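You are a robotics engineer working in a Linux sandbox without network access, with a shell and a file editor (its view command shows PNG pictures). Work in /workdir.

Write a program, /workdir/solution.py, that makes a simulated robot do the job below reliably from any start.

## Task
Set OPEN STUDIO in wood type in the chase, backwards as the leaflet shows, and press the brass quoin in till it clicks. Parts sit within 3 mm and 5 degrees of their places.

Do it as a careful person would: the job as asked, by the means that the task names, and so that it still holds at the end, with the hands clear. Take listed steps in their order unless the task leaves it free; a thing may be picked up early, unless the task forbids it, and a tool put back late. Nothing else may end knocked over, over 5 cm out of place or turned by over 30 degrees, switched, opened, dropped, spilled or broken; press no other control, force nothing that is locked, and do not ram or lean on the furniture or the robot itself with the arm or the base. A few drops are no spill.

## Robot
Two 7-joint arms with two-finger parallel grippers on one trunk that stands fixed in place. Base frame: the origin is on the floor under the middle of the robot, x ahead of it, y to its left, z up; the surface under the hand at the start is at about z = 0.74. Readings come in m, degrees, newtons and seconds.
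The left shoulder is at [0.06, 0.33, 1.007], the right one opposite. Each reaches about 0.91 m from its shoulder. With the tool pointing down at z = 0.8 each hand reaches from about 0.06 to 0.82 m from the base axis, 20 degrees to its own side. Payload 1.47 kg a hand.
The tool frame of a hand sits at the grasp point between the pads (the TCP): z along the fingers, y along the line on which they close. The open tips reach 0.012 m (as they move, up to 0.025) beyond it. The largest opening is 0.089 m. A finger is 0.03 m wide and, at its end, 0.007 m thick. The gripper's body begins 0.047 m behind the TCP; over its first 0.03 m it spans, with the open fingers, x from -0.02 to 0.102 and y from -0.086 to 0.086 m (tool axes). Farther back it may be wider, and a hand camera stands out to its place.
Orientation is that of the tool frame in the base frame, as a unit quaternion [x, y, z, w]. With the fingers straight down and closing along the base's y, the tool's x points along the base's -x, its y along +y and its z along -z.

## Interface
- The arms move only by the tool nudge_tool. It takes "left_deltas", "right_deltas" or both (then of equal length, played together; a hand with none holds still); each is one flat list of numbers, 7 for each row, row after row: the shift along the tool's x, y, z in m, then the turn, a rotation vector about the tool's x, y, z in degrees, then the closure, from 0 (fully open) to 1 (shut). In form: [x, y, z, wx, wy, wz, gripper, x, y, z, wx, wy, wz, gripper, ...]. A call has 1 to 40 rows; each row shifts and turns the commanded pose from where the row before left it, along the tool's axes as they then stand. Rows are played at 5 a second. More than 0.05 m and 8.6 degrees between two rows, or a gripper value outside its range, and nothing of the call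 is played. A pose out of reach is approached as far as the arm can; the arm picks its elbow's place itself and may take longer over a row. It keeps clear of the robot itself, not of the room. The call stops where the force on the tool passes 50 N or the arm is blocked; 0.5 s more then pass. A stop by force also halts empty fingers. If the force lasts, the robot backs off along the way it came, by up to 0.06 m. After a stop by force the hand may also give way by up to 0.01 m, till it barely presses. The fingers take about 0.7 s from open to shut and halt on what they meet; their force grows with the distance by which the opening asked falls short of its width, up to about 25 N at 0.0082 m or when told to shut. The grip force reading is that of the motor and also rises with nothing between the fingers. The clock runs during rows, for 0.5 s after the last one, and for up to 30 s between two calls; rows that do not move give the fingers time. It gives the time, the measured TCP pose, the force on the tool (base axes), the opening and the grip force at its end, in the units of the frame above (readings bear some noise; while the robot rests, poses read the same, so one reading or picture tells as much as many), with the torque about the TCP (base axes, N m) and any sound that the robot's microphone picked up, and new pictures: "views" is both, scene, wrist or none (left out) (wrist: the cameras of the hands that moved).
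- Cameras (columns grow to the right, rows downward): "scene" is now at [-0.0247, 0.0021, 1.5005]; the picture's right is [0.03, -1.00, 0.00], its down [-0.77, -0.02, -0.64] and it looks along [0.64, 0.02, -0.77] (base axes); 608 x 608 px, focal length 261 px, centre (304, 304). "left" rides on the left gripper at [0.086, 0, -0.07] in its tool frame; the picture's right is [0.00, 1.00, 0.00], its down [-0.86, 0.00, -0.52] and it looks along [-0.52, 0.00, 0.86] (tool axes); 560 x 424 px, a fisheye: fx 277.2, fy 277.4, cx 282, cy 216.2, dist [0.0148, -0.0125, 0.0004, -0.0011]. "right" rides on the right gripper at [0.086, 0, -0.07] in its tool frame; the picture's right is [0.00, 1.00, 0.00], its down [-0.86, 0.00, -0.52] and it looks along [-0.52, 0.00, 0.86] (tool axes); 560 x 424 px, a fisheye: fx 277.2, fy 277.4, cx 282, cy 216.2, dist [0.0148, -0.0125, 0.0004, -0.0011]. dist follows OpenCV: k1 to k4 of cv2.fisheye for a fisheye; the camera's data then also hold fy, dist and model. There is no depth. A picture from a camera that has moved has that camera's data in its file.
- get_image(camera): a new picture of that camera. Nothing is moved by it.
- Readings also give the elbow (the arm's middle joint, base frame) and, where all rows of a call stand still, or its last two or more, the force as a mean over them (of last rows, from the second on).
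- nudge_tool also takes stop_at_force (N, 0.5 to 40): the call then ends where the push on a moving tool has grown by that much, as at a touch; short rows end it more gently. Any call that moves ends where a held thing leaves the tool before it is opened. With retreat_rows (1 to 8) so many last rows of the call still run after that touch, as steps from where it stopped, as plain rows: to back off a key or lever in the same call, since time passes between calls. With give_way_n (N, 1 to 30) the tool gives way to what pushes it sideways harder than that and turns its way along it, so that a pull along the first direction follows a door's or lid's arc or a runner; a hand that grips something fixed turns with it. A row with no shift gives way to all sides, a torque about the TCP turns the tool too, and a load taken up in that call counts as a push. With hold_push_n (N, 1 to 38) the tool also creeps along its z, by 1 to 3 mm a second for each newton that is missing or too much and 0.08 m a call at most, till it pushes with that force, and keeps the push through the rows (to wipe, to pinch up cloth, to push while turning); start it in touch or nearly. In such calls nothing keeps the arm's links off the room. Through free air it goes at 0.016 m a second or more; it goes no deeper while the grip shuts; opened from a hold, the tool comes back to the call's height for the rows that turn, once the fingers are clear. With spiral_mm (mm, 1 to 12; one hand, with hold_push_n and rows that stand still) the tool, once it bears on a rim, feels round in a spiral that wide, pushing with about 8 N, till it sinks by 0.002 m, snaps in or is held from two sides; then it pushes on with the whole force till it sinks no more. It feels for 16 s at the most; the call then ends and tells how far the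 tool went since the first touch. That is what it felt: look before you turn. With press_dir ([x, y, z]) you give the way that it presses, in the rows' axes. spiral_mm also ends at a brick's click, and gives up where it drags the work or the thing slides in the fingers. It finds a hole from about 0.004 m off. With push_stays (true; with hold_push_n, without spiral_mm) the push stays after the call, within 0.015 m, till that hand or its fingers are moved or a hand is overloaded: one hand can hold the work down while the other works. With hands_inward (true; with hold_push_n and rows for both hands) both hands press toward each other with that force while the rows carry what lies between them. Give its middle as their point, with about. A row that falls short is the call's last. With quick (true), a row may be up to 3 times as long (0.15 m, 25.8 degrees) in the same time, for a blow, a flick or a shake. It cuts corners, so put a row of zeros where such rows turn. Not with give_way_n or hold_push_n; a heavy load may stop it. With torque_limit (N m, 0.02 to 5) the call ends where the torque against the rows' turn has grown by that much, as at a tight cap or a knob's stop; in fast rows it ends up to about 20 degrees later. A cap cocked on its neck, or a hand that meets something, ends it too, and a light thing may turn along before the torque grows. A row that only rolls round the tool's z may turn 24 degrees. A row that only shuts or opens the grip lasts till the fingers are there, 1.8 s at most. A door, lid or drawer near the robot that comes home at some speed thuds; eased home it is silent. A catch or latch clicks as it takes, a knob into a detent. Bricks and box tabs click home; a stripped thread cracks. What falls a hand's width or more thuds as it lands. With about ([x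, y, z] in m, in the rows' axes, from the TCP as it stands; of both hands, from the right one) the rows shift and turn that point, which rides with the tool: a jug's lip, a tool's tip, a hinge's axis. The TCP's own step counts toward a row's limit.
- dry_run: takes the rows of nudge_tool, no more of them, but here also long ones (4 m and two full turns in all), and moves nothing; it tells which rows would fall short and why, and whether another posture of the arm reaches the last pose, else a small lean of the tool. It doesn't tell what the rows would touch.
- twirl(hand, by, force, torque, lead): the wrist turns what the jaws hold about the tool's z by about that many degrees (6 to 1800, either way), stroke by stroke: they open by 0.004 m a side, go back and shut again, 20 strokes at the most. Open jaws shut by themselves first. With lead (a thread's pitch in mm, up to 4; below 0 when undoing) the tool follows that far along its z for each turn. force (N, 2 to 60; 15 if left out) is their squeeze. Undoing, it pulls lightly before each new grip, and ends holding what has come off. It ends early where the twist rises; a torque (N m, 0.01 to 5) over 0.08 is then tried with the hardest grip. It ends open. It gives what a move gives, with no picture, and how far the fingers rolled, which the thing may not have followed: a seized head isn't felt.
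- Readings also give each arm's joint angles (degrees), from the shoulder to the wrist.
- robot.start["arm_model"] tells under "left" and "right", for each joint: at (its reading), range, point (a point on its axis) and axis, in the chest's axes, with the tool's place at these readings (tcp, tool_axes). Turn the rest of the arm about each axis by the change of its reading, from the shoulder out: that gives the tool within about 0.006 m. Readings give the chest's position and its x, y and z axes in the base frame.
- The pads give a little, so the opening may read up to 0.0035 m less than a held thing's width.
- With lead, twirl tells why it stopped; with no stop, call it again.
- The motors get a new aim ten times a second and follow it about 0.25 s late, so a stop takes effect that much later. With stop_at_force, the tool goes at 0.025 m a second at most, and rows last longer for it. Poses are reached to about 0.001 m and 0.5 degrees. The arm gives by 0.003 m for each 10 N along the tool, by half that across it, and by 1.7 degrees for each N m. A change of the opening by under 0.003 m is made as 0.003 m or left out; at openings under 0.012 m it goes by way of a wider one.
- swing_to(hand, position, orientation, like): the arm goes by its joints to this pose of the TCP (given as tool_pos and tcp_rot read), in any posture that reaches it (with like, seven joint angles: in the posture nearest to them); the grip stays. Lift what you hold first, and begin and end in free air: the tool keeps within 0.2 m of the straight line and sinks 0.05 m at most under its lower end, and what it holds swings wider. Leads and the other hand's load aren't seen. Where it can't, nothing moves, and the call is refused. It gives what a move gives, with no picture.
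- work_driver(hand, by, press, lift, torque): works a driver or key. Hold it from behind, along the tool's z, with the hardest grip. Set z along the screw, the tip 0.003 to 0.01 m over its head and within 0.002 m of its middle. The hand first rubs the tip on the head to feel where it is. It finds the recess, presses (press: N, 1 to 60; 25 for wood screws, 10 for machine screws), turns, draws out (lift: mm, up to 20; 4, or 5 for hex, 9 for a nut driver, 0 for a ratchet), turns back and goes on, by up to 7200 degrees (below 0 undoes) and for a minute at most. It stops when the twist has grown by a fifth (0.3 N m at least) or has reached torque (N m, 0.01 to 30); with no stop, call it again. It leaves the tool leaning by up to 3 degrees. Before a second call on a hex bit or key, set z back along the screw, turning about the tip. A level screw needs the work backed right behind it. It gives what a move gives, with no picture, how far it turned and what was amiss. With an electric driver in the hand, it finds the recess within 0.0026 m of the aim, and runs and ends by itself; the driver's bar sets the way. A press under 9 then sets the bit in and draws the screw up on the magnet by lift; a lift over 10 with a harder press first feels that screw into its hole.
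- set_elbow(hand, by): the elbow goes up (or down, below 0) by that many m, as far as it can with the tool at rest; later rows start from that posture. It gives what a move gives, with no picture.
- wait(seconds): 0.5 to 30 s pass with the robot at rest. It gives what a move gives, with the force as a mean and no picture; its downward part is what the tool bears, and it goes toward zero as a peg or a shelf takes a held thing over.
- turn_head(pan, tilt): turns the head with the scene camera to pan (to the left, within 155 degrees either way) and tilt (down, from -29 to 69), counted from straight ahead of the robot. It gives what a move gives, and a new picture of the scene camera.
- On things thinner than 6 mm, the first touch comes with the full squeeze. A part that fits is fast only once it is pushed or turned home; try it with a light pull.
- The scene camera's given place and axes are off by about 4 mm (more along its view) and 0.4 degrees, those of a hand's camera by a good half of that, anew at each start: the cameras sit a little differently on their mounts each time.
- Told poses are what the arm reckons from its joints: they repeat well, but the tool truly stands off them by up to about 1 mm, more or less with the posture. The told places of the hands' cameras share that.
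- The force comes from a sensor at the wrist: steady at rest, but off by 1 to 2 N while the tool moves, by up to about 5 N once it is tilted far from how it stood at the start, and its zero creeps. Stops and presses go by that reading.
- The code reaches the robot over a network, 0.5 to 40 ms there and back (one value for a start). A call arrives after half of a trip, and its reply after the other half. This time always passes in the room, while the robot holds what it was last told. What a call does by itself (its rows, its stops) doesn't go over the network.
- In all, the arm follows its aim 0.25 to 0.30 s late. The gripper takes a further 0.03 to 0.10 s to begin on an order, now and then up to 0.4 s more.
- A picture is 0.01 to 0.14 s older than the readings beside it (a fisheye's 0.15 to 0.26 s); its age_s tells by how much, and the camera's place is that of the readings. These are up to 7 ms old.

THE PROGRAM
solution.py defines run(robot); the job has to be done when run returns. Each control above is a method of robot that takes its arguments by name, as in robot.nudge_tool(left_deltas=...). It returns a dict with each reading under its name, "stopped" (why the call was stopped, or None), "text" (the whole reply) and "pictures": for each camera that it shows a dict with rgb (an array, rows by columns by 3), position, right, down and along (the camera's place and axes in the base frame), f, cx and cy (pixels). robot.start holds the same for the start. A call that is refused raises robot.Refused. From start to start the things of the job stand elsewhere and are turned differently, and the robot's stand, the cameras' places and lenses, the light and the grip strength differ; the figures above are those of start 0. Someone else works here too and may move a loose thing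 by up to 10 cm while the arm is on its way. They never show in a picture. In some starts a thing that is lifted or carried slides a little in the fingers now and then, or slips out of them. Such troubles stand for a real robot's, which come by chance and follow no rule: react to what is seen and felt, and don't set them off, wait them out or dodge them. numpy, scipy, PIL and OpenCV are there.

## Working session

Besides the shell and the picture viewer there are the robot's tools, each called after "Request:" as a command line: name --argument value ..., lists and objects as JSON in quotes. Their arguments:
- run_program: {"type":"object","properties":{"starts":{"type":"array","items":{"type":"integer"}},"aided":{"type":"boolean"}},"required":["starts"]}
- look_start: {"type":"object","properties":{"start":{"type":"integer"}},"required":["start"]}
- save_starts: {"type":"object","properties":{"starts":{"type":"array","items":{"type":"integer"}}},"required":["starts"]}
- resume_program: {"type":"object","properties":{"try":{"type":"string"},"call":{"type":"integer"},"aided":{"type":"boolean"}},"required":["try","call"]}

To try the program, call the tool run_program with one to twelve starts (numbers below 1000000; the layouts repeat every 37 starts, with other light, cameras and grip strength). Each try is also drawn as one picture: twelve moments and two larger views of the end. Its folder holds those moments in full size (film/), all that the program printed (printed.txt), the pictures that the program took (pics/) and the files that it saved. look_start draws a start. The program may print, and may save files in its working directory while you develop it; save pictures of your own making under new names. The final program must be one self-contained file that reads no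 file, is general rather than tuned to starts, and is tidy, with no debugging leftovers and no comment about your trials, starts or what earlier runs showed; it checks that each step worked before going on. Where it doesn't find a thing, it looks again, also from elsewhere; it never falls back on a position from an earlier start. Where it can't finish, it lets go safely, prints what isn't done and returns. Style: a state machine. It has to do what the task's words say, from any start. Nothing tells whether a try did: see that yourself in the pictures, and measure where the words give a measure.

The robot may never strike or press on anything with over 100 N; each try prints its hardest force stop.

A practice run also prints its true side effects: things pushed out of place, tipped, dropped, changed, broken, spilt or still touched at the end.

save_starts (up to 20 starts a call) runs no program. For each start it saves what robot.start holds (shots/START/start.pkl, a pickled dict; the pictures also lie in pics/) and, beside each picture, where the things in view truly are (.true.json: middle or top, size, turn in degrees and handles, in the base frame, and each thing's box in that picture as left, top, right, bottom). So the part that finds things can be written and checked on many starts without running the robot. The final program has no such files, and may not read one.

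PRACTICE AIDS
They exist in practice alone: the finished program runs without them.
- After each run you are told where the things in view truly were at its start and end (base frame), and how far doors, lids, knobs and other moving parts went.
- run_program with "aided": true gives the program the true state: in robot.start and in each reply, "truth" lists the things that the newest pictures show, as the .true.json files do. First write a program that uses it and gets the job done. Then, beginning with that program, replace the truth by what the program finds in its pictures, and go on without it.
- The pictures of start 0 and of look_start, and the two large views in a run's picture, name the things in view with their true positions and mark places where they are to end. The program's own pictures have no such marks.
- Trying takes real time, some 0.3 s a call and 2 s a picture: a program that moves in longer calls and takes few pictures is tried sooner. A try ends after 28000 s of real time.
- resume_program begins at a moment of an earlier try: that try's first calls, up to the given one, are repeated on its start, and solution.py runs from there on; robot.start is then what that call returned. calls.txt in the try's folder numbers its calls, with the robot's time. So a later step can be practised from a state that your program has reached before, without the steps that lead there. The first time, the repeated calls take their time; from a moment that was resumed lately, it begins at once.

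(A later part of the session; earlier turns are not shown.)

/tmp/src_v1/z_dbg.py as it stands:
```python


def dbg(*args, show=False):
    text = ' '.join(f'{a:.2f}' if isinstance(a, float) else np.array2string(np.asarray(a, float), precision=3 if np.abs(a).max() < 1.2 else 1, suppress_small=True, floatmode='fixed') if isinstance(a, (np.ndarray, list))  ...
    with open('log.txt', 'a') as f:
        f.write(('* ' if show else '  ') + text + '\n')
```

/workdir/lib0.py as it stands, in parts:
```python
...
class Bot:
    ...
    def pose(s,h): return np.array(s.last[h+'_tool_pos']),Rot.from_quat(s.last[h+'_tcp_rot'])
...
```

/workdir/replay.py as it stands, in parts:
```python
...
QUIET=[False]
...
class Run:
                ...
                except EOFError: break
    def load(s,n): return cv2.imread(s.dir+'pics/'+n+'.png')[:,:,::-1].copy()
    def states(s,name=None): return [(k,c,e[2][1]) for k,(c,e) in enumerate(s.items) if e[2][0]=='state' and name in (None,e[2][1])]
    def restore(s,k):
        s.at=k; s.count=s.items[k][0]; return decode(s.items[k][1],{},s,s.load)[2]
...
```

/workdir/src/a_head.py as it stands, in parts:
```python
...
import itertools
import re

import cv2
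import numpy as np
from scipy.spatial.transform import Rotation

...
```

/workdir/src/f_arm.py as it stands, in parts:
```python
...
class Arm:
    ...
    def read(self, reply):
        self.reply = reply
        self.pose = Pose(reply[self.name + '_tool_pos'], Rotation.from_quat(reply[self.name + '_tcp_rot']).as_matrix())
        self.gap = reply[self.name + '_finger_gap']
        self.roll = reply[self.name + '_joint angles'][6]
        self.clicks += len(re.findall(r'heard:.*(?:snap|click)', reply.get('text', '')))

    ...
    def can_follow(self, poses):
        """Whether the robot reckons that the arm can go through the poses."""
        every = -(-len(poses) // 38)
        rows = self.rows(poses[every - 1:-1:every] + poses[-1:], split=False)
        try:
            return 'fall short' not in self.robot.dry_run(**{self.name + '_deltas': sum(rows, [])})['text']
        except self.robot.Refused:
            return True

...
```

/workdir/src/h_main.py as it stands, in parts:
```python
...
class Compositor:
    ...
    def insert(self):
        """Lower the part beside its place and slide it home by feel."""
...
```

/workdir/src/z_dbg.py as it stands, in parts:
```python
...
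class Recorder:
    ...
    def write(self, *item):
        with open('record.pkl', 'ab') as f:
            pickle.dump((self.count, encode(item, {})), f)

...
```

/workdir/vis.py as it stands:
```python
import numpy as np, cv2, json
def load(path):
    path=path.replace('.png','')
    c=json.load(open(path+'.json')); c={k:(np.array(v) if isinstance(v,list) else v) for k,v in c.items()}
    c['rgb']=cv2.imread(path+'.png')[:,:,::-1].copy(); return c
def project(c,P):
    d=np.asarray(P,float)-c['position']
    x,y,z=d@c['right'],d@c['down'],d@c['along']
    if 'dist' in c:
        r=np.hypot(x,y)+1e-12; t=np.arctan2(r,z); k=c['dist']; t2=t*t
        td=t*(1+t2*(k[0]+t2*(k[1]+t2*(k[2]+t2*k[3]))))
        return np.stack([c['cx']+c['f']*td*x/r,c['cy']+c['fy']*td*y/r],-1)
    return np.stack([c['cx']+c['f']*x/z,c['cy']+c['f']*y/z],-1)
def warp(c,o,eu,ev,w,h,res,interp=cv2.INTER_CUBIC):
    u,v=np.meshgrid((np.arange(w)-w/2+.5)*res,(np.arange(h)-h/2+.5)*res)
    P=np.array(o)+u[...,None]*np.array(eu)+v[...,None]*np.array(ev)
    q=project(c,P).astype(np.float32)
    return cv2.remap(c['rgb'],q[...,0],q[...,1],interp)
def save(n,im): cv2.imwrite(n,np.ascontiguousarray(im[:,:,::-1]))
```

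```bash
cd /workdir && grep '^\*' runs/009_start0/log.txt | cut -c1-150 | tail -32; echo; grep '^\*' runs/009_start5/log.txt | cut -c1-150 | sed -n '1,50p'
```

```text
* plan O left -0.38 [0.710 0.379 0.764] tool [61.6  0.0  0.0] tip [-2.0  0.0 -1.5] 
*   forme O [-0.600 -0.349] 0.05 0.68 0.88
* plan P left 1.08 [0.746 0.142 0.764] tool [-170.4   -7.5   -0.0] tip [-6.0  0.0 -1.5] 
*   forme P [-0.964 -0.648] 1.21 0.53 0.88
* plan E right 5.13 [ 0.680 -0.276  0.764] tool [-147.1   15.0   -0.0] tip [-6.0  0.0  3.0] 
*   forme E [-1.081 -0.004] -0.26 0.56 0.79
* plan N left -0.59 [0.457 0.066 0.752] tool [34.7  0.0 -0.0] tip [-2.0  0.0 -1.5] 
*   forme N [-1.123 -0.865] -0.36 0.65 0.88
* plan spacer left 5.17 [0.476 0.289 0.749] tool [157.6  -0.0   0.0] tip [ 0.000  0.000 -1.000] rest
* plan spacer left 0.07 [0.445 0.300 0.749] tool [-110.2   -0.0    0.0] tip [-8.0  0.0 -2.5] 
*   forme spacer [-1.6 -1.2] -0.18 0.99 0.96
* plan stick left 1.93 [0.651 0.272 0.761] tool [177.1  -0.0  -0.0] tip [0.0 0.0 3.5] 
*   forme stick [-0.090 -0.871] 0.01 0.99 0.86
* plan S left 1.10 [0.436 0.197 0.752] tool [-125.9   -0.0    0.0] tip [0.0 0.0 1.5] 
*   forme S [-0.8 -1.4] 0.44 0.62 0.89
* plan T right 1.46 [ 0.675 -0.329  0.764] tool [91.6 -0.0 -0.0] tip [-4.0  0.0  1.5] 
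*   forme T [-1.3 -1.2] 0.15 0.65 0.87
* plan U right 1.46 [ 0.528 -0.181  0.764] tool [-109.9    0.0    0.0] tip [-4.0  0.0  1.5] 
*   forme U [ 0.4 -1.7] 0.57 0.65 0.80
* plan D right 1.53 [ 0.439 -0.064  0.752] tool [165.0  -0.0   0.0] tip [-4.0  0.0  1.5] 
*   forme D [-1.075 -0.774] 0.05 0.44 0.78
* not in reach right [130.2  -0.0   0.0] [89.9 -0.0 -0.0]
* not in reach right [-49.8   0.0  -0.0] [-90.1   0.0   0.0]
* not in reach right [130.2  -0.0   0.0] [-90.1   0.0   0.0]
* not in reach right [-49.8   0.0  -0.0] [89.9 -0.0 -0.0]
* plan I left 3.42 [ 0.638 -0.123  0.764] tool [130.2 -15.0   0.0] tip [12.0  0.0  4.5] 
*   forme I [-2.1 -0.5] -3.79 0.23 0.28
*   forme I [ 0.9 -1.2] -0.33 0.25 0.38
* around O stick quoin quoin I/89
* chase [0.590 0.030 0.756] found O I/90 stick quoin
* chase [0.591 0.029 0.756] found I/86 O stick quoin
* chase [0.590 0.029 0.756] found O I/90 stick quoin

* chase [ 0.691 -0.070  0.756] found E D I U S O N O T P stick spacer spacer stick quoin
* plan spacer right 1.58 [ 0.745 -0.214  0.761] tool [-101.4   -0.0   -0.0] tip [-6.0  0.0 -1.0] 
*   forme spacer [-0.913 -0.416] -0.05 0.93 0.94
* plan O right 1.20 [ 0.636 -0.330  0.763] tool [176.1   7.5  -0.0] tip [-4.0  0.0 -1.5] 
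*   forme O [-0.824  0.010] -0.13 0.53 0.87
* plan P left 9.84 [0.855 0.116 0.763] tool [134.0 -45.0  -0.0] tip [-6.0  0.0  3.0] rest
* plan P right 1.95 [ 0.516 -0.279  0.751] tool [-49.9  15.0  -0.0] tip [-6.0  0.0 -1.5] 
*   forme P [-2.3 -0.6] 0.27 0.54 0.88
* plan E right 3.04 [0.710 0.089 0.763] tool [-151.7  -30.0    0.0] tip [-10.0   0.0   1.5] 
*   forme E [-1.048 -0.872] -0.63 0.50 0.89
* plan N left 5.75 [0.575 0.215 0.751] tool [-141.7  -37.5    0.0] tip [-4.0  0.0  3.0] 
*   forme N [-1.4 -0.3] -0.40 0.31 0.77
* plan spacer left 4.46 [0.682 0.267 0.761] tool [177.8 -37.5  -0.0] tip [-4.0  0.0  5.0] 
* in hand [-0.3  0.0  4.5] [ 0.0 -3.0 -0.1] 0.98 0.97 chase True [0.358 0.766] -90.11
* plan spacer left 4.51 [0.683 0.268 0.761] tool [177.2 -37.5   0.0] tip [-4.0  0.0  5.0] 
* in hand [-0.4  0.0  4.3] [ 0.0 -2.9  0.1] 0.99 0.97 chase True [-0.655 -0.780] -90.35
* plan spacer left 4.51 [0.683 0.267 0.761] tool [177.1 -37.5  -0.0] tip [-4.0  0.0  5.0] 
* in hand [-0.4  0.0  4.2] [ 0.1 -2.7  0.1] 0.99 0.97 chase True [ 0.315 -0.289] -90.19
* plan spacer left 5.31 [0.685 0.266 0.761] tool [87.1 -0.0 -0.0] tip [ 0.000  0.000 -1.000] rest
* plan spacer left 5.21 [0.666 0.200 0.761] tool [79.5 -0.0 -0.0] tip [ 0.000  0.000 -1.000] rest
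* plan spacer left 5.21 [0.666 0.200 0.761] tool [80.4 -0.0 -0.0] tip [ 0.000  0.000 -1.000] rest
* plan spacer left 5.22 [0.667 0.200 0.761] tool [79.8 -0.0 -0.0] tip [ 0.000  0.000 -1.000] rest
* plan spacer left 5.21 [0.665 0.200 0.761] tool [80.5 -0.0 -0.0] tip [ 0.000  0.000 -1.000] rest
* plan spacer left 5.21 [0.666 0.201 0.761] tool [79.6  0.0 -0.0] tip [ 0.000  0.000 -1.000] rest
* plan spacer left 5.21 [0.666 0.200 0.761] tool [79.8 -0.0 -0.0] tip [ 0.000  0.000 -1.000] rest
* plan spacer left 5.21 [0.666 0.200 0.761] tool [79.9  0.0 -0.0] tip [ 0.000  0.000 -1.000] rest
* plan spacer left 5.21 [0.666 0.200 0.761] tool [80.2  0.0 -0.0] tip [ 0.000  0.000 -1.000] rest
* plan spacer left 5.21 [0.666 0.200 0.761] tool [79.7  0.0 -0.0] tip [ 0.000  0.000 -1.000] rest
* plan spacer left 5.21 [0.666 0.200 0.761] tool [79.6 -0.0 -0.0] tip [ 0.000  0.000 -1.000] rest
* plan spacer left 5.22 [0.667 0.199 0.761] tool [79.5 -0.0 -0.0] tip [ 0.000  0.000 -1.000] rest
* plan spacer left 5.21 [0.666 0.201 0.761] tool [79.9  0.0 -0.0] tip [ 0.000  0.000 -1.000] rest
* plan spacer left 5.21 [0.666 0.201 0.761] tool [79.9 -0.0 -0.0] tip [ 0.000  0.000 -1.000] rest
* plan spacer left 5.22 [0.666 0.199 0.761] tool [79.7  0.0 -0.0] tip [ 0.000  0.000 -1.000] rest
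* plan spacer left 5.21 [0.666 0.200 0.761] tool [79.6  0.0 -0.0] tip [ 0.000  0.000 -1.000] rest
* plan spacer left 5.21 [0.666 0.201 0.761] tool [79.7 -0.0  0.0] tip [ 0.000  0.000 -1.000] rest
```

```bash
cd /workdir && grep -n -A22 'plan I left' runs/009_start0/log.txt | cut -c1-150; grep -n -m1 -A14 'plan spacer left' runs/009_start5/log.txt | cut -c1-150;  grep -n 'plan O\|not there\|seen O\|around' runs/009_start0/log.txt | cut -c1-150; ls runs/009_start0/pics | grep png | tail -62 | head -14 | tr '\n' ' '
```

```text
288:* plan I left 3.42 [ 0.638 -0.123  0.764] tool [130.2 -15.0   0.0] tip [12.0  0.0  4.5] 
289-  approach 184 77s
290-  seen I [-0.336  0.561  0.001] 0.01 0.00 0.84 0.82
291-  grip 185 77s
292-  at pick [0.064 0.101 0.585] 
293-  gap 0.00 [-0.100  0.400 -0.700]
294-  carry 188 77s
295-    follow 0.66 202
296-  in hand [-0.236  0.087 -0.176] [ 0.058 -0.894 -0.060] 0.75 0.74 chase True [ 0.4 -1.9] -90.88
297-  insert 191 77s
298-  drop 8.00
299-  lower True [-0.239  0.093  0.649]
300-  slide False [ 0.6 -2.5  0.8] [ 0.1  2.1 -0.5]
301-  slide False [0.716 0.069 0.149] [-1.0  3.0 -0.5]
302-  check 195 77s
303-    follow 0.83 288
304-  chase True [589.8  29.5] -90.14
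305-    forme O [-0.661 -0.044] -0.54 0.33 0.83
306-    forme P [-1.3 -0.2] -0.36 0.54 0.78
307-    forme E [-1.134 -0.164] 0.37 0.57 0.71
308-    forme N [-0.857 -0.176] 0.32 0.58 0.76
309-    forme spacer [-1.7 -0.7] -1.00 0.97 0.80
310-    forme stick [0.153 0.036] 0.09 0.95 0.81
122:* plan spacer left 4.46 [0.682 0.267 0.761] tool [177.8 -37.5  -0.0] tip [-4.0  0.0  5.0] 
123-  approach 94 42s
124-  seen spacer [-0.084 -0.269  0.000] 0.25 0.00 0.99 0.90
125-  grip 95 42s
126-  at pick [ 0.151 -0.256  0.503] 
127-  gap 0.00 [1.2 0.4 0.7]
128-  carry 98 42s
129-    follow 0.85 302
130-* in hand [-0.3  0.0  4.5] [ 0.0 -3.0 -0.1] 0.98 0.97 chase True [0.358 0.766] -90.11
131-  set_aside 100 42s
132-  lay_down 100 43s
133-  laid [0.5 0.4 4.9]
134-  choose 105 43s
135-* plan spacer left 4.51 [0.683 0.268 0.761] tool [177.2 -37.5   0.0] tip [-4.0  0.0  5.0] 
136-  approach 106 43s
28:* plan O left -0.38 [0.619 0.371 0.764] tool [62.5  0.0 -0.0] tip [-2.0  0.0 -1.5] 
30:* not there
31:  look_around 34 33s
32:* around O D T I N U E S P stick spacer stick quoin O quoin
34:* plan O left -0.38 [0.710 0.379 0.764] tool [61.6  0.0  0.0] tip [-2.0  0.0 -1.5] 
36:  seen O [-0.365  0.020  0.000] -0.29 0.00 0.59 0.77
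316:  look_around 196 80s
330:* around O stick quoin quoin I/89
134_left.png 141_left.png 143_left.png 149_left.png 153_left.png 156_left.png 163_left.png 169_left.png 173_right.png 178_right.png 184_right.png 186_right.png 194_right.png 200_right.png 
```

```bash
cd /workdir && ls runs/009_start0/pics | grep png | tr '\n' ' ' | sed 's/.png//g'; python3 - <<'E'
import sys; sys.path.insert(0,'/workdir')
from replay import *
R=Run('009_start0')
print([ (c,e[2][1][:4]) for c,e in R.items if e[2][0]=='call' and 'file' in str(e)])
E
tail -3 runs/009_start0/calls.txt
```

```text
000_left 000_right 000_scene 003_scene 004_left 006_left 007_left 008_left 010_left 011_left 014_right 015_right 016_right 018_right 019_right 020_right 024_right 033_right 041_right 045_left 046_left 048_left 051_left 057_left 064_left 066_left 073_left 080_left 084_right 091_right 098_right 102_left 108_left 113_left 116_left 124_left 126_left 134_left 141_left 143_left 149_left 153_left 156_left 163_left 169_left 173_right 178_right 184_right 186_right 194_right 200_right 203_right 208_right 214_right 221_left 228_left 233_left 234_left 236_left 237_left 238_left 239_left 240_left 241_left 242_left 244_left 245_left 247_right 248_right 249_right 250_right 251_right 252_right 253_right 254_right 255_right 257_right 258_right 259_right 260_right 261_right 263_left 264_left 265_left 266_left 267_left 268_left 269_left 271_left 272_left 273_left 274_left 275_left 277_right 278_right 279_right 280_right 281_right 282_right [(3, 'turn'), (4, 'nudg'), (5, 'nudg'), (6, 'nudg'), (7, 'nudg'), (8, 'nudg'), (9, 'nudg'), (11, 'nudg'), (12, 'nudg'), (13, 'nudg'), (14, 'nudg'), (15, 'nudg'), (16, 'nudg'), (18, 'nudg'), (25, 'nudg'), (31, 'nudg'), (34, 'nudg'), (35, 'nudg'), (36, 'nudg'), (38, 'nudg'), (43, 'nudg'),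 (48, 'nudg'), (50, 'nudg'), (55, 'nudg'), (61, 'nudg'), (64, 'nudg'), (70, 'nudg'), (76, 'nudg'), (79, 'nudg'), (84, 'nudg'), (89, 'nudg'), (91, 'nudg'), (98, 'nudg'), (100, 'nudg'), (107, 'nudg'), (113, 'nudg'), (115, 'nudg'), (120, 'nudg'), (124, 'nudg'), (126, 'nudg'), (133, 'nudg'), (138, 'nudg'), (141, 'nudg'), (146, 'nudg'), (151, 'nudg'), (153, 'nudg'), (160, 'nudg'), (166, 'nudg'), (168, 'nudg'), (173, 'nudg'), (178, 'nudg'), (185, 'nudg'), (191, 'nudg'), (196, 'nudg'), (197, 'nudg'), (198, 'nudg'), (199, 'nudg'), (200, 'nudg'), (201, 'nudg'), (202, 'nudg'), (203, 'nudg'), (204, 'nudg'), (205, 'nudg'), (206, 'nudg'), (208, 'nudg'), (209, 'nudg'), (210, 'nudg'), (211, 'nudg'), (212, 'nudg'), (213, 'nudg'), (214, 'nudg'), (215, 'nudg'), (216, 'nudg'), (217, 'nudg'), (218, 'nudg'), (219, 'nudg'), (220, 'nudg'), (221, 'nudg'), (223, 'nudg'), (224, 'nudg'), (225, 'nudg'), (226, 'nudg'), (227, 'nudg'), (228, 'nudg'), (229, 'nudg'), (230, 'nudg'), (231, 'nudg'), (232, 'nudg'), (233, 'nudg'), (234, 'nudg'), (236, 'nudg'), (237, 'nudg'), (238, 'nudg'), (239, 'nudg'), (240, 'nudg'), (241, 'nudg')]
240 629.4 s nudge_tool
241 631.6 s nudge_tool
242 643.1 s nudge_tool
```

```bash
cd /workdir && python3 - <<'E'
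s=open('replay.py').read()
s=s.replace("""    def load(s,n): return cv2.imread(s.dir+'pics/'+n+'.png')[:,:,::-1].copy()""","""        import re
        tags=[t for c,e in s.items if e[2][0]=='call' for t in re.findall(r"'file', '(\\w+)'",str(e))]
        files=sorted(glob.glob(s.dir+'pics/*.png'),key=lambda f:(int(f.split('/')[-1].split('_')[0]),f))
        s.files=dict(zip(tags,[f for f in files if '/000_' not in f]))
    def load(s,n): return cv2.imread(s.files[n])[:,:,::-1].copy()""")
open('replay.py','w').write(s)
E
cat > /tmp/v.py <<'E'
import sys; sys.path.insert(0,'/workdir')
from replay import *
R=Run('009_start0')
a=[R.load(n)[20:364,60:500] for n in('191_left','196_left')]
R=Run('009_start5')
a+=[R.load(n)[20:364,60:500] for n in('095_left','100_left')]
a=[cv2.resize(i,None,fx=1.5,fy=1.5,interpolation=cv2.INTER_CUBIC) for i in a]
vis.save('/tmp/a.png',np.vstack([np.hstack(a[:2]),np.hstack(a[2:])]))
E
python3 /tmp/v.py
```

```text
(no output)
```

View /tmp/a.png

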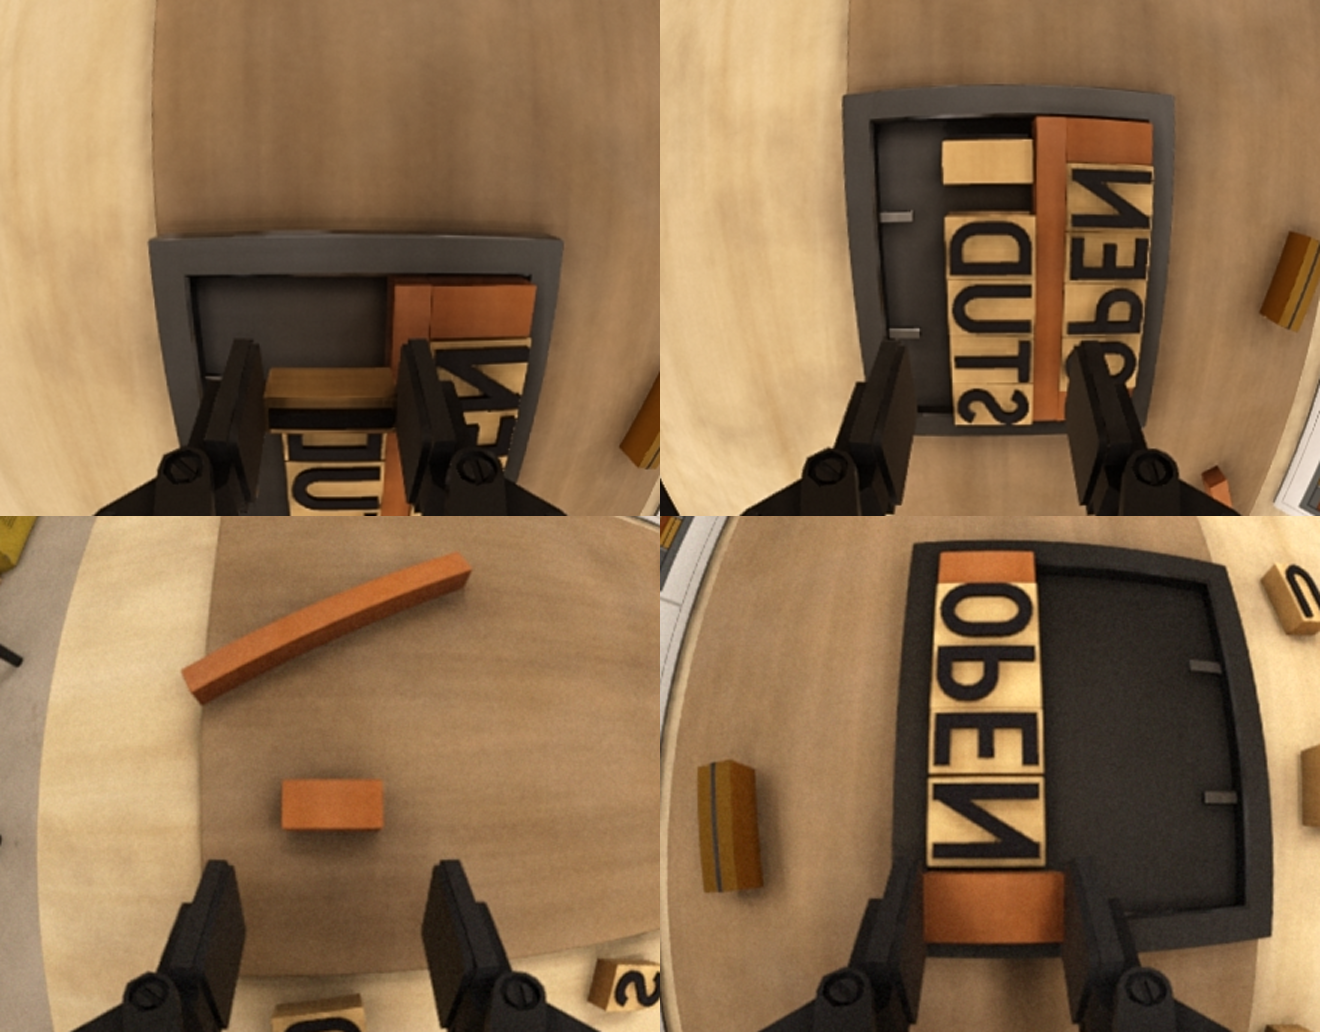

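```bash
cd /workdir && python3 - <<'E'
import sys; sys.path.insert(0,'/workdir')
from replay import *
for n in ('009_start0','009_start5','009_start10','009_start14'):
    R=Run(n); last=None
    for c,e in R.items:
        if e[2][0]=='call':
            d=dict((k,v) for k,v in e[2][3][2])
            if e[2][1]=='dry_run' and 'fall short' in d['text']: print(n,c,d['text'][:420].replace('\n',' '), last)
            elif 'right_joint angles' in d: last=(d['left_joint angles'][2],d['right_joint angles'][2])
E
for s in 10 14; do grep '^\*' runs/009_start$s/log.txt | grep -v '^\* plan.*\] $' | cut -c1-130; done
```

```text
009_start0 179 right hand would fall short: row 13, 14 (row 13: joint 1 at its end (1 is at the shoulder); short by 0.03 m and 6.0 degrees; another posture of the arm reaches the last pose) ([51.3, -54.8, -46.3, 128.3, -36.2, 95.0, -81.6], [175.3, -77.6, -90.4, 71.3, -77.7, 93.5, 157.0])
009_start0 180 right hand would fall short: row 35, 36 (row 35: joint 1 at its end (1 is at the shoulder); short by 0.03 m and 6.0 degrees; another posture of the arm reaches the last pose) ([51.3, -54.8, -46.3, 128.3, -36.2, 95.0, -81.6], [175.3, -77.6, -90.4, 71.3, -77.7, 93.5, 157.0])
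009_start0 181 right hand would fall short: row 23, 24, 25, 26 (row 23: joint 1 at its end (1 is at the shoulder); short by 0.007 m and 4.0 degrees; another posture of the arm reaches the last pose) ([51.3, -54.8, -46.3, 128.3, -36.2, 95.0, -81.6], [175.3, -77.6, -90.4, 71.3, -77.7, 93.5, 157.0])
009_start0 182 right hand would fall short: row 27, 28, 29 (row 27: joint 1 at its end (1 is at the shoulder); short by 0.008 m and 6.0 degrees; another posture of the arm reaches the last pose) ([51.3, -54.8, -46.3, 128.3, -36.2, 95.0, -81.6], [175.3, -77.6, -90.4, 71.3, -77.7, 93.5, 157.0])
009_start14 137 left hand would fall short: row 12, 13, 14 (row 12: the arm would meet the robot's body; short by 0.006 m and 9.0 degrees; another posture of the arm reaches the last pose) ([-42.2, -47.8, 113.6, 138.3, -7.6, 52.0, 123.5], [52.5, -56.7, -46.6, 128.6, -37.3, 96.0, -80.0])
009_start14 138 left hand would fall short: row 6, 7, 8, 9, 10, 11, 12, 13, 14, 15, 16, 17, 18, 19, 20 (row 6: the arm would meet the robot's body; short by 0.009 m and 12.0 degrees; another posture of the arm reaches the last pose) ([-42.2, -47.8, 113.6, 138.3, -7.6, 52.0, 123.5], [52.5, -56.7, -46.6, 128.6, -37.3, 96.0, -80.0])
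009_start14 154 left hand would fall short: row 13, 19, 20, 21, 22, 23, 24, 25, 26, 27, 28, 29, 30, 31, 32, 33, 34, 35, 36 (row 13: the arm would meet the robot's body; short by 0.004 m and 5.0 degrees; another posture of the arm reaches the last pose) ([-17.4, 21.1, 12.4, 135.5, 51.8, 68.7, -154.9], [52.5, -56.7, -46.6, 128.6, -37.3, 95.9, -80.0])
* chase [ 0.539 -0.020  0.756] found S D N O P I U T O E stick spacer spacer stick quoin
*   forme spacer [-1.167 -0.208] -0.01 0.91 0.83
*   forme O [-0.414 -0.266] 0.28 0.55 0.86
*   forme P [-1.156 -0.119] 0.02 0.66 0.89
*   forme E [-1.052  0.148] -0.01 0.44 0.79
*   forme N [-1.7 -1.2] -0.42 0.62 0.81
*   forme spacer [-2.3 -1.4] 0.23 0.99 0.93
*   forme stick [-0.046 -0.302] -0.17 0.99 0.85
*   forme S [-0.932 -0.950] 0.27 0.56 0.86
*   forme T [-0.325 -0.455] 0.37 0.78 0.83
*   forme U [-0.7 -1.3] 0.05 0.58 0.82
*   forme D [-1.6 -1.9] -0.16 0.60 0.86
*   forme I [-5.9 -1.3] 0.17 0.35 0.80
*   forme O [-1.7 -0.9] 0.71 0.61 0.85
*   forme stick [-0.269 -0.350] 0.02 0.99 0.91
*   forme quoin [-0.810 -1.162] 0.39 0.88 0.76
* touch [-0.049 -1.050  0.651] 0 0
* heard: snap
* push 22 [-0.049 -1.150 -0.549] [-6.3  6.1 21.6] 1
* chase [ 0.539 -0.120  0.756] found S/90 P O N O/20 I E U T D stick/8 spacer stick spacer quoin
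*   forme spacer [ 0.039 -0.571] 0.00 0.99 0.96
*   forme O [-0.514 -0.327] -0.16 0.62 0.85
*   forme P [-1.108 -0.453] 0.47 0.63 0.87
*   forme E [-0.547 -0.236] -0.17 0.62 0.89
*   forme N [-1.169 -0.102] -0.37 0.66 0.86
*   forme spacer [-1.9 -0.3] 0.23 0.99 0.88
*   forme stick [ 0.4 -2.2] -0.22 0.99 0.95
* plan S left 9.10 [0.435 0.255 0.753] tool [170.7  30.0  -0.0] tip [ 4.0  0.0 -4.5] rest
* not there
* around O/20 I U T D stick/8 quoin P/173
* plan P left 11.27 [0.431 0.256 0.751] tool [168.2  22.7  -1.0] tip [ 2.0  0.0 -1.5] rest
* plan O left 11.12 [0.431 0.257 0.750] tool [166.0  10.4  -3.2] tip [ 2.0  0.0 -1.5] rest
* plan D left 11.02 [0.429 0.256 0.745] tool [171.5   7.9   0.9] tip [ 0.0  0.0 -1.5] rest
* plan P left 11.07 [0.430 0.256 0.747] tool [170.8   9.8   0.8] tip [ 0.0  0.0 -1.5] rest
* not in reach left [ 61.8 -52.8   9.4] [49.9 27.5  0.0]
* not in reach left [ 64.3 -60.2  11.5] [49.9 30.0 -0.0]
* plan I left 8.23 [0.359 0.143 0.758] tool [-123.3   23.1   -6.2] tip [-4.0  0.0  6.0] rest
* not there
* around O/20 I U T D stick/8 quoin T/180
* plan T left 11.06 [0.357 0.139 0.751] tool [52.0 30.0  0.0] tip [-2.0  0.0 -0.0] rest
* not in reach left [-110.7  -60.0   -0.0] [-110.1   20.0    0.0]
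* plan E left 8.28 [0.363 0.120 0.752] tool [69.3 22.5  0.0] tip [2.0 0.0 3.0] rest
* plan S left 8.24 [0.363 0.121 0.753] tool [-110.8  -60.0    0.0] tip [-4.0  0.0 -6.0] rest
* lost stopped in row 5 (left hand): the held thing left the tool; the commanded pose is now the measured one 0.00
* around O/20 I U T D stick/8 quoin S
* in hand [-0.9 -0.0 -3.0] [-0.130 -1.063 -0.329] 0.50 0.72 chase True [-1.3  0.1] -89.98
*   forme S [-0.152 -0.724] -0.54 0.63 0.88
*   forme T [-1.0 -1.3] -1.38 0.66 0.90
*   forme U [-0.2 -1.2] -0.10 0.63 0.82
* plan D left 7.35 [0.731 0.044 0.763] tool [159.6 -30.0  -0.0] tip [ 0.0  4.0 -0.0] rest
* lost stopped in row 5 (left hand): the held thing left the tool; the commanded pose is now the measured one 0.00
* around O/20 I stick/8 quoin D
*   forme D [-2.0 -2.2] -1.62 0.55 0.90
*   forme I [-0.636 -0.517] 0.12 0.49 0.72
*   forme O [-1.2 -1.3] 0.13 0.63 0.86
*   forme stick [ 0.472 -0.882] 0.42 0.99 0.81
*   forme quoin [ 0.3 -1.9] -0.71 0.78 0.68
* touch [ 0.1 -0.3  1.4] 0 0
* heard: snap
* push 22 [0.567 0.179 0.020] [-8.2 -4.6 20.7] 1
```

```bash
cd /workdir && grep -n -A75 'plan S left 9.10' runs/009_start14/log.txt | grep -v 'follow\|forme\|at pick\|choose' | cut -c1-130; cat > /tmp/v.py <<'E'
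import sys; sys.path.insert(0,'/workdir')
from replay import *
R=Run('009_start14')
ns=[n for n in R.files if 108<int(n[:3])<165]; print(ns)
a=[]
for n in ns[:16]:
    i=cv2.resize(R.load(n)[110:330,172:392],None,fx=1.5,fy=1.5,interpolation=cv2.INTER_CUBIC); cv2.putText(i,n,(5,15),0,.5,(0,0,255),1); a.append(i)
a+=[a[0]*0]*(-len(a)%4)
vis.save('/tmp/a.png',np.vstack([np.hstack(a[k:k+4]) for k in range(0,len(a),4)]))
E
python3 /tmp/v.py
```

```text
156:* plan S left 9.10 [0.435 0.255 0.753] tool [170.7  30.0  -0.0] tip [ 4.0  0.0 -4.5] rest
157-  approach 116 56s
158-* not there
159-  look_around 117 57s
160-* around O/20 I U T D stick/8 quoin P/173
162-* plan P left 11.27 [0.431 0.256 0.751] tool [168.2  22.7  -1.0] tip [ 2.0  0.0 -1.5] rest
163-  approach 120 59s
164-  seen O [0.648 1.003 1.127] 2.83 167.55 0.93 0.61
166-* plan O left 11.12 [0.431 0.257 0.750] tool [166.0  10.4  -3.2] tip [ 2.0  0.0 -1.5] rest
167-  approach 122 60s
168-  seen D [ 2.6 -2.4  4.4] -7.05 165.37 0.93 0.66
170-* plan D left 11.02 [0.429 0.256 0.745] tool [171.5   7.9   0.9] tip [ 0.0  0.0 -1.5] rest
171-  approach 124 62s
172-  seen P [-1.9  0.2 -1.3] -179.27 167.29 0.93 0.66
174-* plan P left 11.07 [0.430 0.256 0.747] tool [170.8   9.8   0.8] tip [ 0.0  0.0 -1.5] rest
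175-  approach 126 63s
176-  seen P [-0.105 -0.023  0.251] 0.38 166.64 0.93 0.66
177-  grip 127 63s
179-  gap 0.10 [ 0.100  0.100 -0.400]
180-  lay_down 130 64s
181-  laid [ 0.6  0.7 -2.3]
183-* not in reach left [ 61.8 -52.8   9.4] [49.9 27.5  0.0]
184-* not in reach left [ 64.3 -60.2  11.5] [49.9 30.0 -0.0]
185-* plan I left 8.23 [0.359 0.143 0.758] tool [-123.3   23.1   -6.2] tip [-4.0  0.0  6.0] rest
186-  approach 139 67s
187-* not there
188-  look_around 140 67s
189-* around O/20 I U T D stick/8 quoin T/180
191-* plan T left 11.06 [0.357 0.139 0.751] tool [52.0 30.0  0.0] tip [-2.0  0.0 -0.0] rest
192-  approach 143 70s
193-  seen T [ 1.6 -0.0  0.0] 0.32 180.00 0.75 0.79
194-  grip 144 70s
196-  gap 0.30 [-0.100 -0.500  0.500]
197-  lay_down 147 70s
198-  laid [-0.318  0.019 -0.585]
200-* not in reach left [-110.7  -60.0   -0.0] [-110.1   20.0    0.0]
201-* plan E left 8.28 [0.363 0.120 0.752] tool [69.3 22.5  0.0] tip [2.0 0.0 3.0] rest
202-  approach 155 74s
203-  seen S [-0.500  0.142 -0.501] 0.00 90.00 0.65 0.74
205-* plan S left 8.24 [0.363 0.121 0.753] tool [-110.8  -60.0    0.0] tip [-4.0  0.0 -6.0] rest
206-  approach 157 75s
207-  seen S [-0.000  0.243 -0.403] -0.00 90.00 0.74 0.63
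208-  grip 158 75s
210-  gap 0.10 [-0.500 -0.600  0.900]
211-  lay_down 161 75s
212-  recover 162 75s
213-* lost stopped in row 5 (left hand): the held thing left the tool; the commanded pose is now the measured one 0.00
214-  look_around 164 75s
215-* around O/20 I U T D stick/8 quoin S
217-* plan S right 1.10 [0.312 0.020 0.751] tool [-146.7    0.0   -0.0] tip [0.0 0.0 1.5] 
218-  approach 168 81s
219-  seen S [ 0.924  0.217 -0.000] -0.01 0.00 0.71 0.74
220-  grip 169 81s
222-  gap 0.10 [-0.200 -0.100 -0.200]
223-  carry 172 81s
225-* in hand [-0.9 -0.0 -3.0] [-0.130 -1.063 -0.329] 0.50 0.72 chase True [-1.3  0.1] -89.98
227-  in hand [ 0.141 -0.026  0.177] [ 0.003 -0.007 -0.060] 0.49 0.71 chase True [0.233 0.379] -90.00
228-  insert 176 82s
229-  drop 4.40
230-  lower True [ 0.219 -0.134  0.898]
231-  slide False [ 0.6 -5.0  0.9] [-0.2  1.3 -0.3]
['111_left', '115_left', '117_left', '118_left', '119_left', '121_left', '123_left', '125_left', '127_left', '136_left', '140_left', '141_left', '142_left', '144_left', '153_left', '156_left', '158_left']
```

View /tmp/a.png

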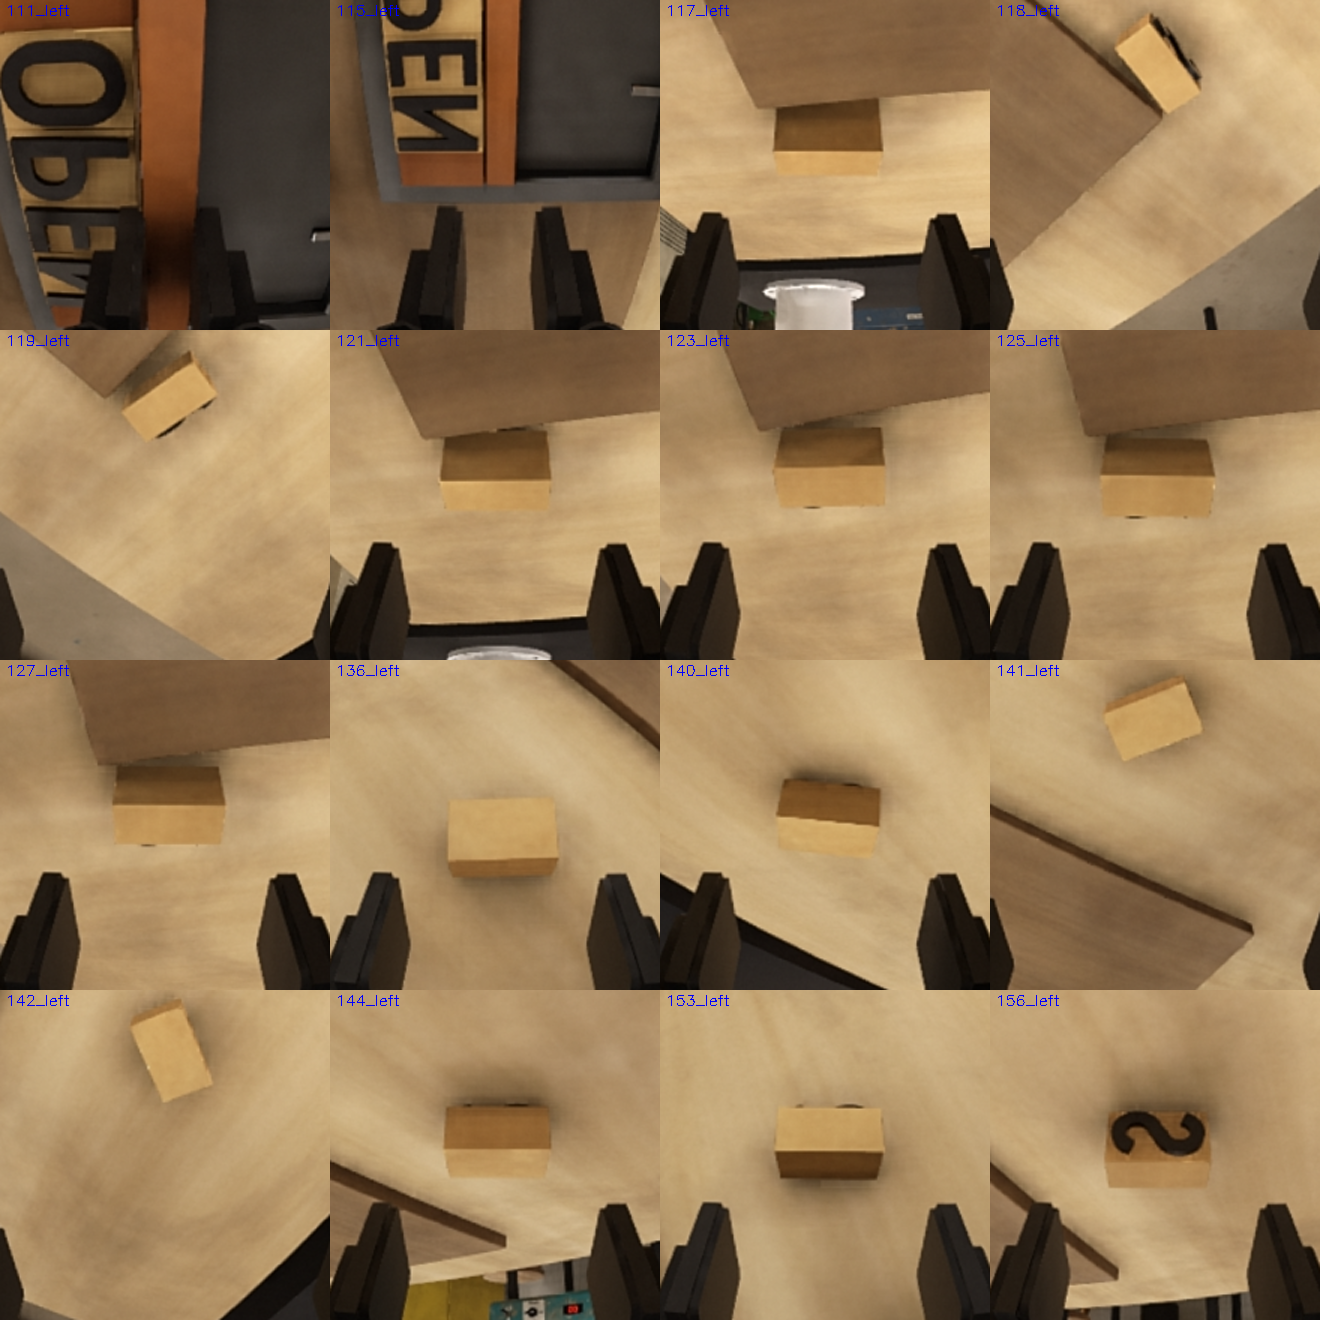

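```bash
cd /workdir && python3 - <<'E'
import sys; sys.path.insert(0,'/workdir')
from replay import *
R=Run('009_start0'); st=None; n=0
for c,e in R.items:
    if e[2][0]=='state': st=e[2][1]
    if e[2][0]=='call':
        d=dict((k,v) for k,v in e[2][3][2])
        if 'right_joint angles' in d and 136<c<182 and st in('approach','check','carry'):
            print(c,st,np.round(d['right_joint angles'][2]),d['right_elbow'][2],np.round(d['right_tool_pos'][2],2))
print(list(d.keys()))
QUIET[0]=True
C=R.restore(R.states('choose')[2][0])
for p in C.bench.loose: print(p.kind,p.pose.p,round(p.pose.tilt),round(p.colour,2),round(p.edges,2),end='; ')
C=R.restore(R.states('choose')[3][0])
print([(p.pose.p,p.pose.tilt,p.colour,p.edges) for p in C.bench.loose if p.kind=='quoin'])
E
```

```text
138 check [ 64. -67. -47. 127. -45. 105. -72.] [-0.0179, -0.5759, 1.155] [ 0.36 -0.45  1.05]
141 approach [ 147.  -44. -134.   87.  -34.   64.  108.] [0.274, -0.4248, 1.1909] [ 0.68 -0.33  0.85]
145 carry [ 162.  -41. -134.   95.  -34.   58.  128.] [0.2819, -0.363, 1.2029] [ 0.62 -0.14  0.83]
146 carry [ 175.  -49. -129.   88.  -42.   62.  146.] [0.3059, -0.3121, 1.1729] [ 0.58 -0.    0.82]
151 check [ 176.  -59. -113.   76.  -53.   79.  150.] [0.324, -0.302, 1.1411] [0.58 0.04 0.87]
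153 approach [126. -69. -88. 117. -70.  82.  -8.] [0.2631, -0.52, 1.113] [ 0.53 -0.18  0.85]
157 carry [138. -66. -95. 109. -69.  78.  40.] [0.2969, -0.47, 1.1212] [ 0.54 -0.12  0.83]
158 carry [ 149.  -62. -101.  102.  -64.   75.   79.] [0.313, -0.4211, 1.1341] [ 0.55 -0.07  0.83]
159 carry [ 160.  -61. -106.   93.  -61.   74.  117.] [0.3261, -0.3709, 1.1349] [ 0.56 -0.02  0.83]
160 carry [ 172.  -62. -114.   82.  -57.   73.  153.] [0.3319, -0.318, 1.1261] [0.58 0.03 0.82]
166 check [175. -76. -91.  72. -76.  94. 157.] [0.3481, -0.3031, 1.0773] [0.58 0.05 0.87]
168 approach [141. -82. -82. 122. -79.  93.  99.] [0.318, -0.47, 1.0541] [ 0.44 -0.06  0.84]
172 carry [156. -79. -88. 101. -79.  90. 131.] [0.3441, -0.3969, 1.064] [ 0.51 -0.    0.83]
173 carry [175. -79. -94.  74. -79.  90. 158.] [0.352, -0.3039, 1.057] [0.58 0.05 0.82]
178 check [175. -78. -90.  71. -78.  94. 157.] [0.35, -0.3011, 1.0689] [0.58 0.05 0.86]
['stopped', 'text', 'time', 'left_tool_pos', 'left_tcp_rot', 'left_contact_force', 'left_ft_torque', 'left_finger_gap', 'left_gripper_force', 'left_joint angles', 'left_elbow', 'right_tool_pos', 'right_tcp_rot', 'right_contact_force', 'right_ft_torque', 'right_finger_gap', 'right_gripper_force', 'right_joint angles', 'right_elbow', "right joints allow a turn about the tool's z of", 'chest position', 'chest axes', 'head pan, tilt', 'pictures']
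O [ 0.47 -0.32  0.75] 0 0.56 0.77; D [ 0.44 -0.06  0.75] 0 0.53 0.69; T [ 0.67 -0.33  0.76] 0 0.57 0.78; I [ 0.64 -0.12  0.76] 0 0.44 0.71; N [0.46 0.07 0.75] 0 0.61 0.71; U [ 0.53 -0.18  0.76] 0 0.59 0.76; E [ 0.68 -0.28  0.76] 0 0.56 0.73; S [0.44 0.2  0.75] 0 0.6 0.75; P [0.75 0.14 0.76] 0 0.57 0.73; stick [0.65 0.27 0.76] 0 0.98 0.88; spacer [0.48 0.29 0.75] 0 0.95 0.84; stick [ 0.77 -0.19  0.76] 0 0.97 0.9; quoin [0.77 0.03 0.76] 0 0.73 0.67; O [0.71 0.38 0.76] 0 0.63 0.79; quoin [0.85 0.59 0.75] 0 0.83 0.57; [(array([0.77, 0.03, 0.76]), np.float64(0.00025476239371553897), 0.7301947856529227, 0.6709609928272012), (array([0.85, 0.59, 0.75]), np.float64(0.00011462845226219627), 0.8256561410245891, 0.565814375091177)]
```

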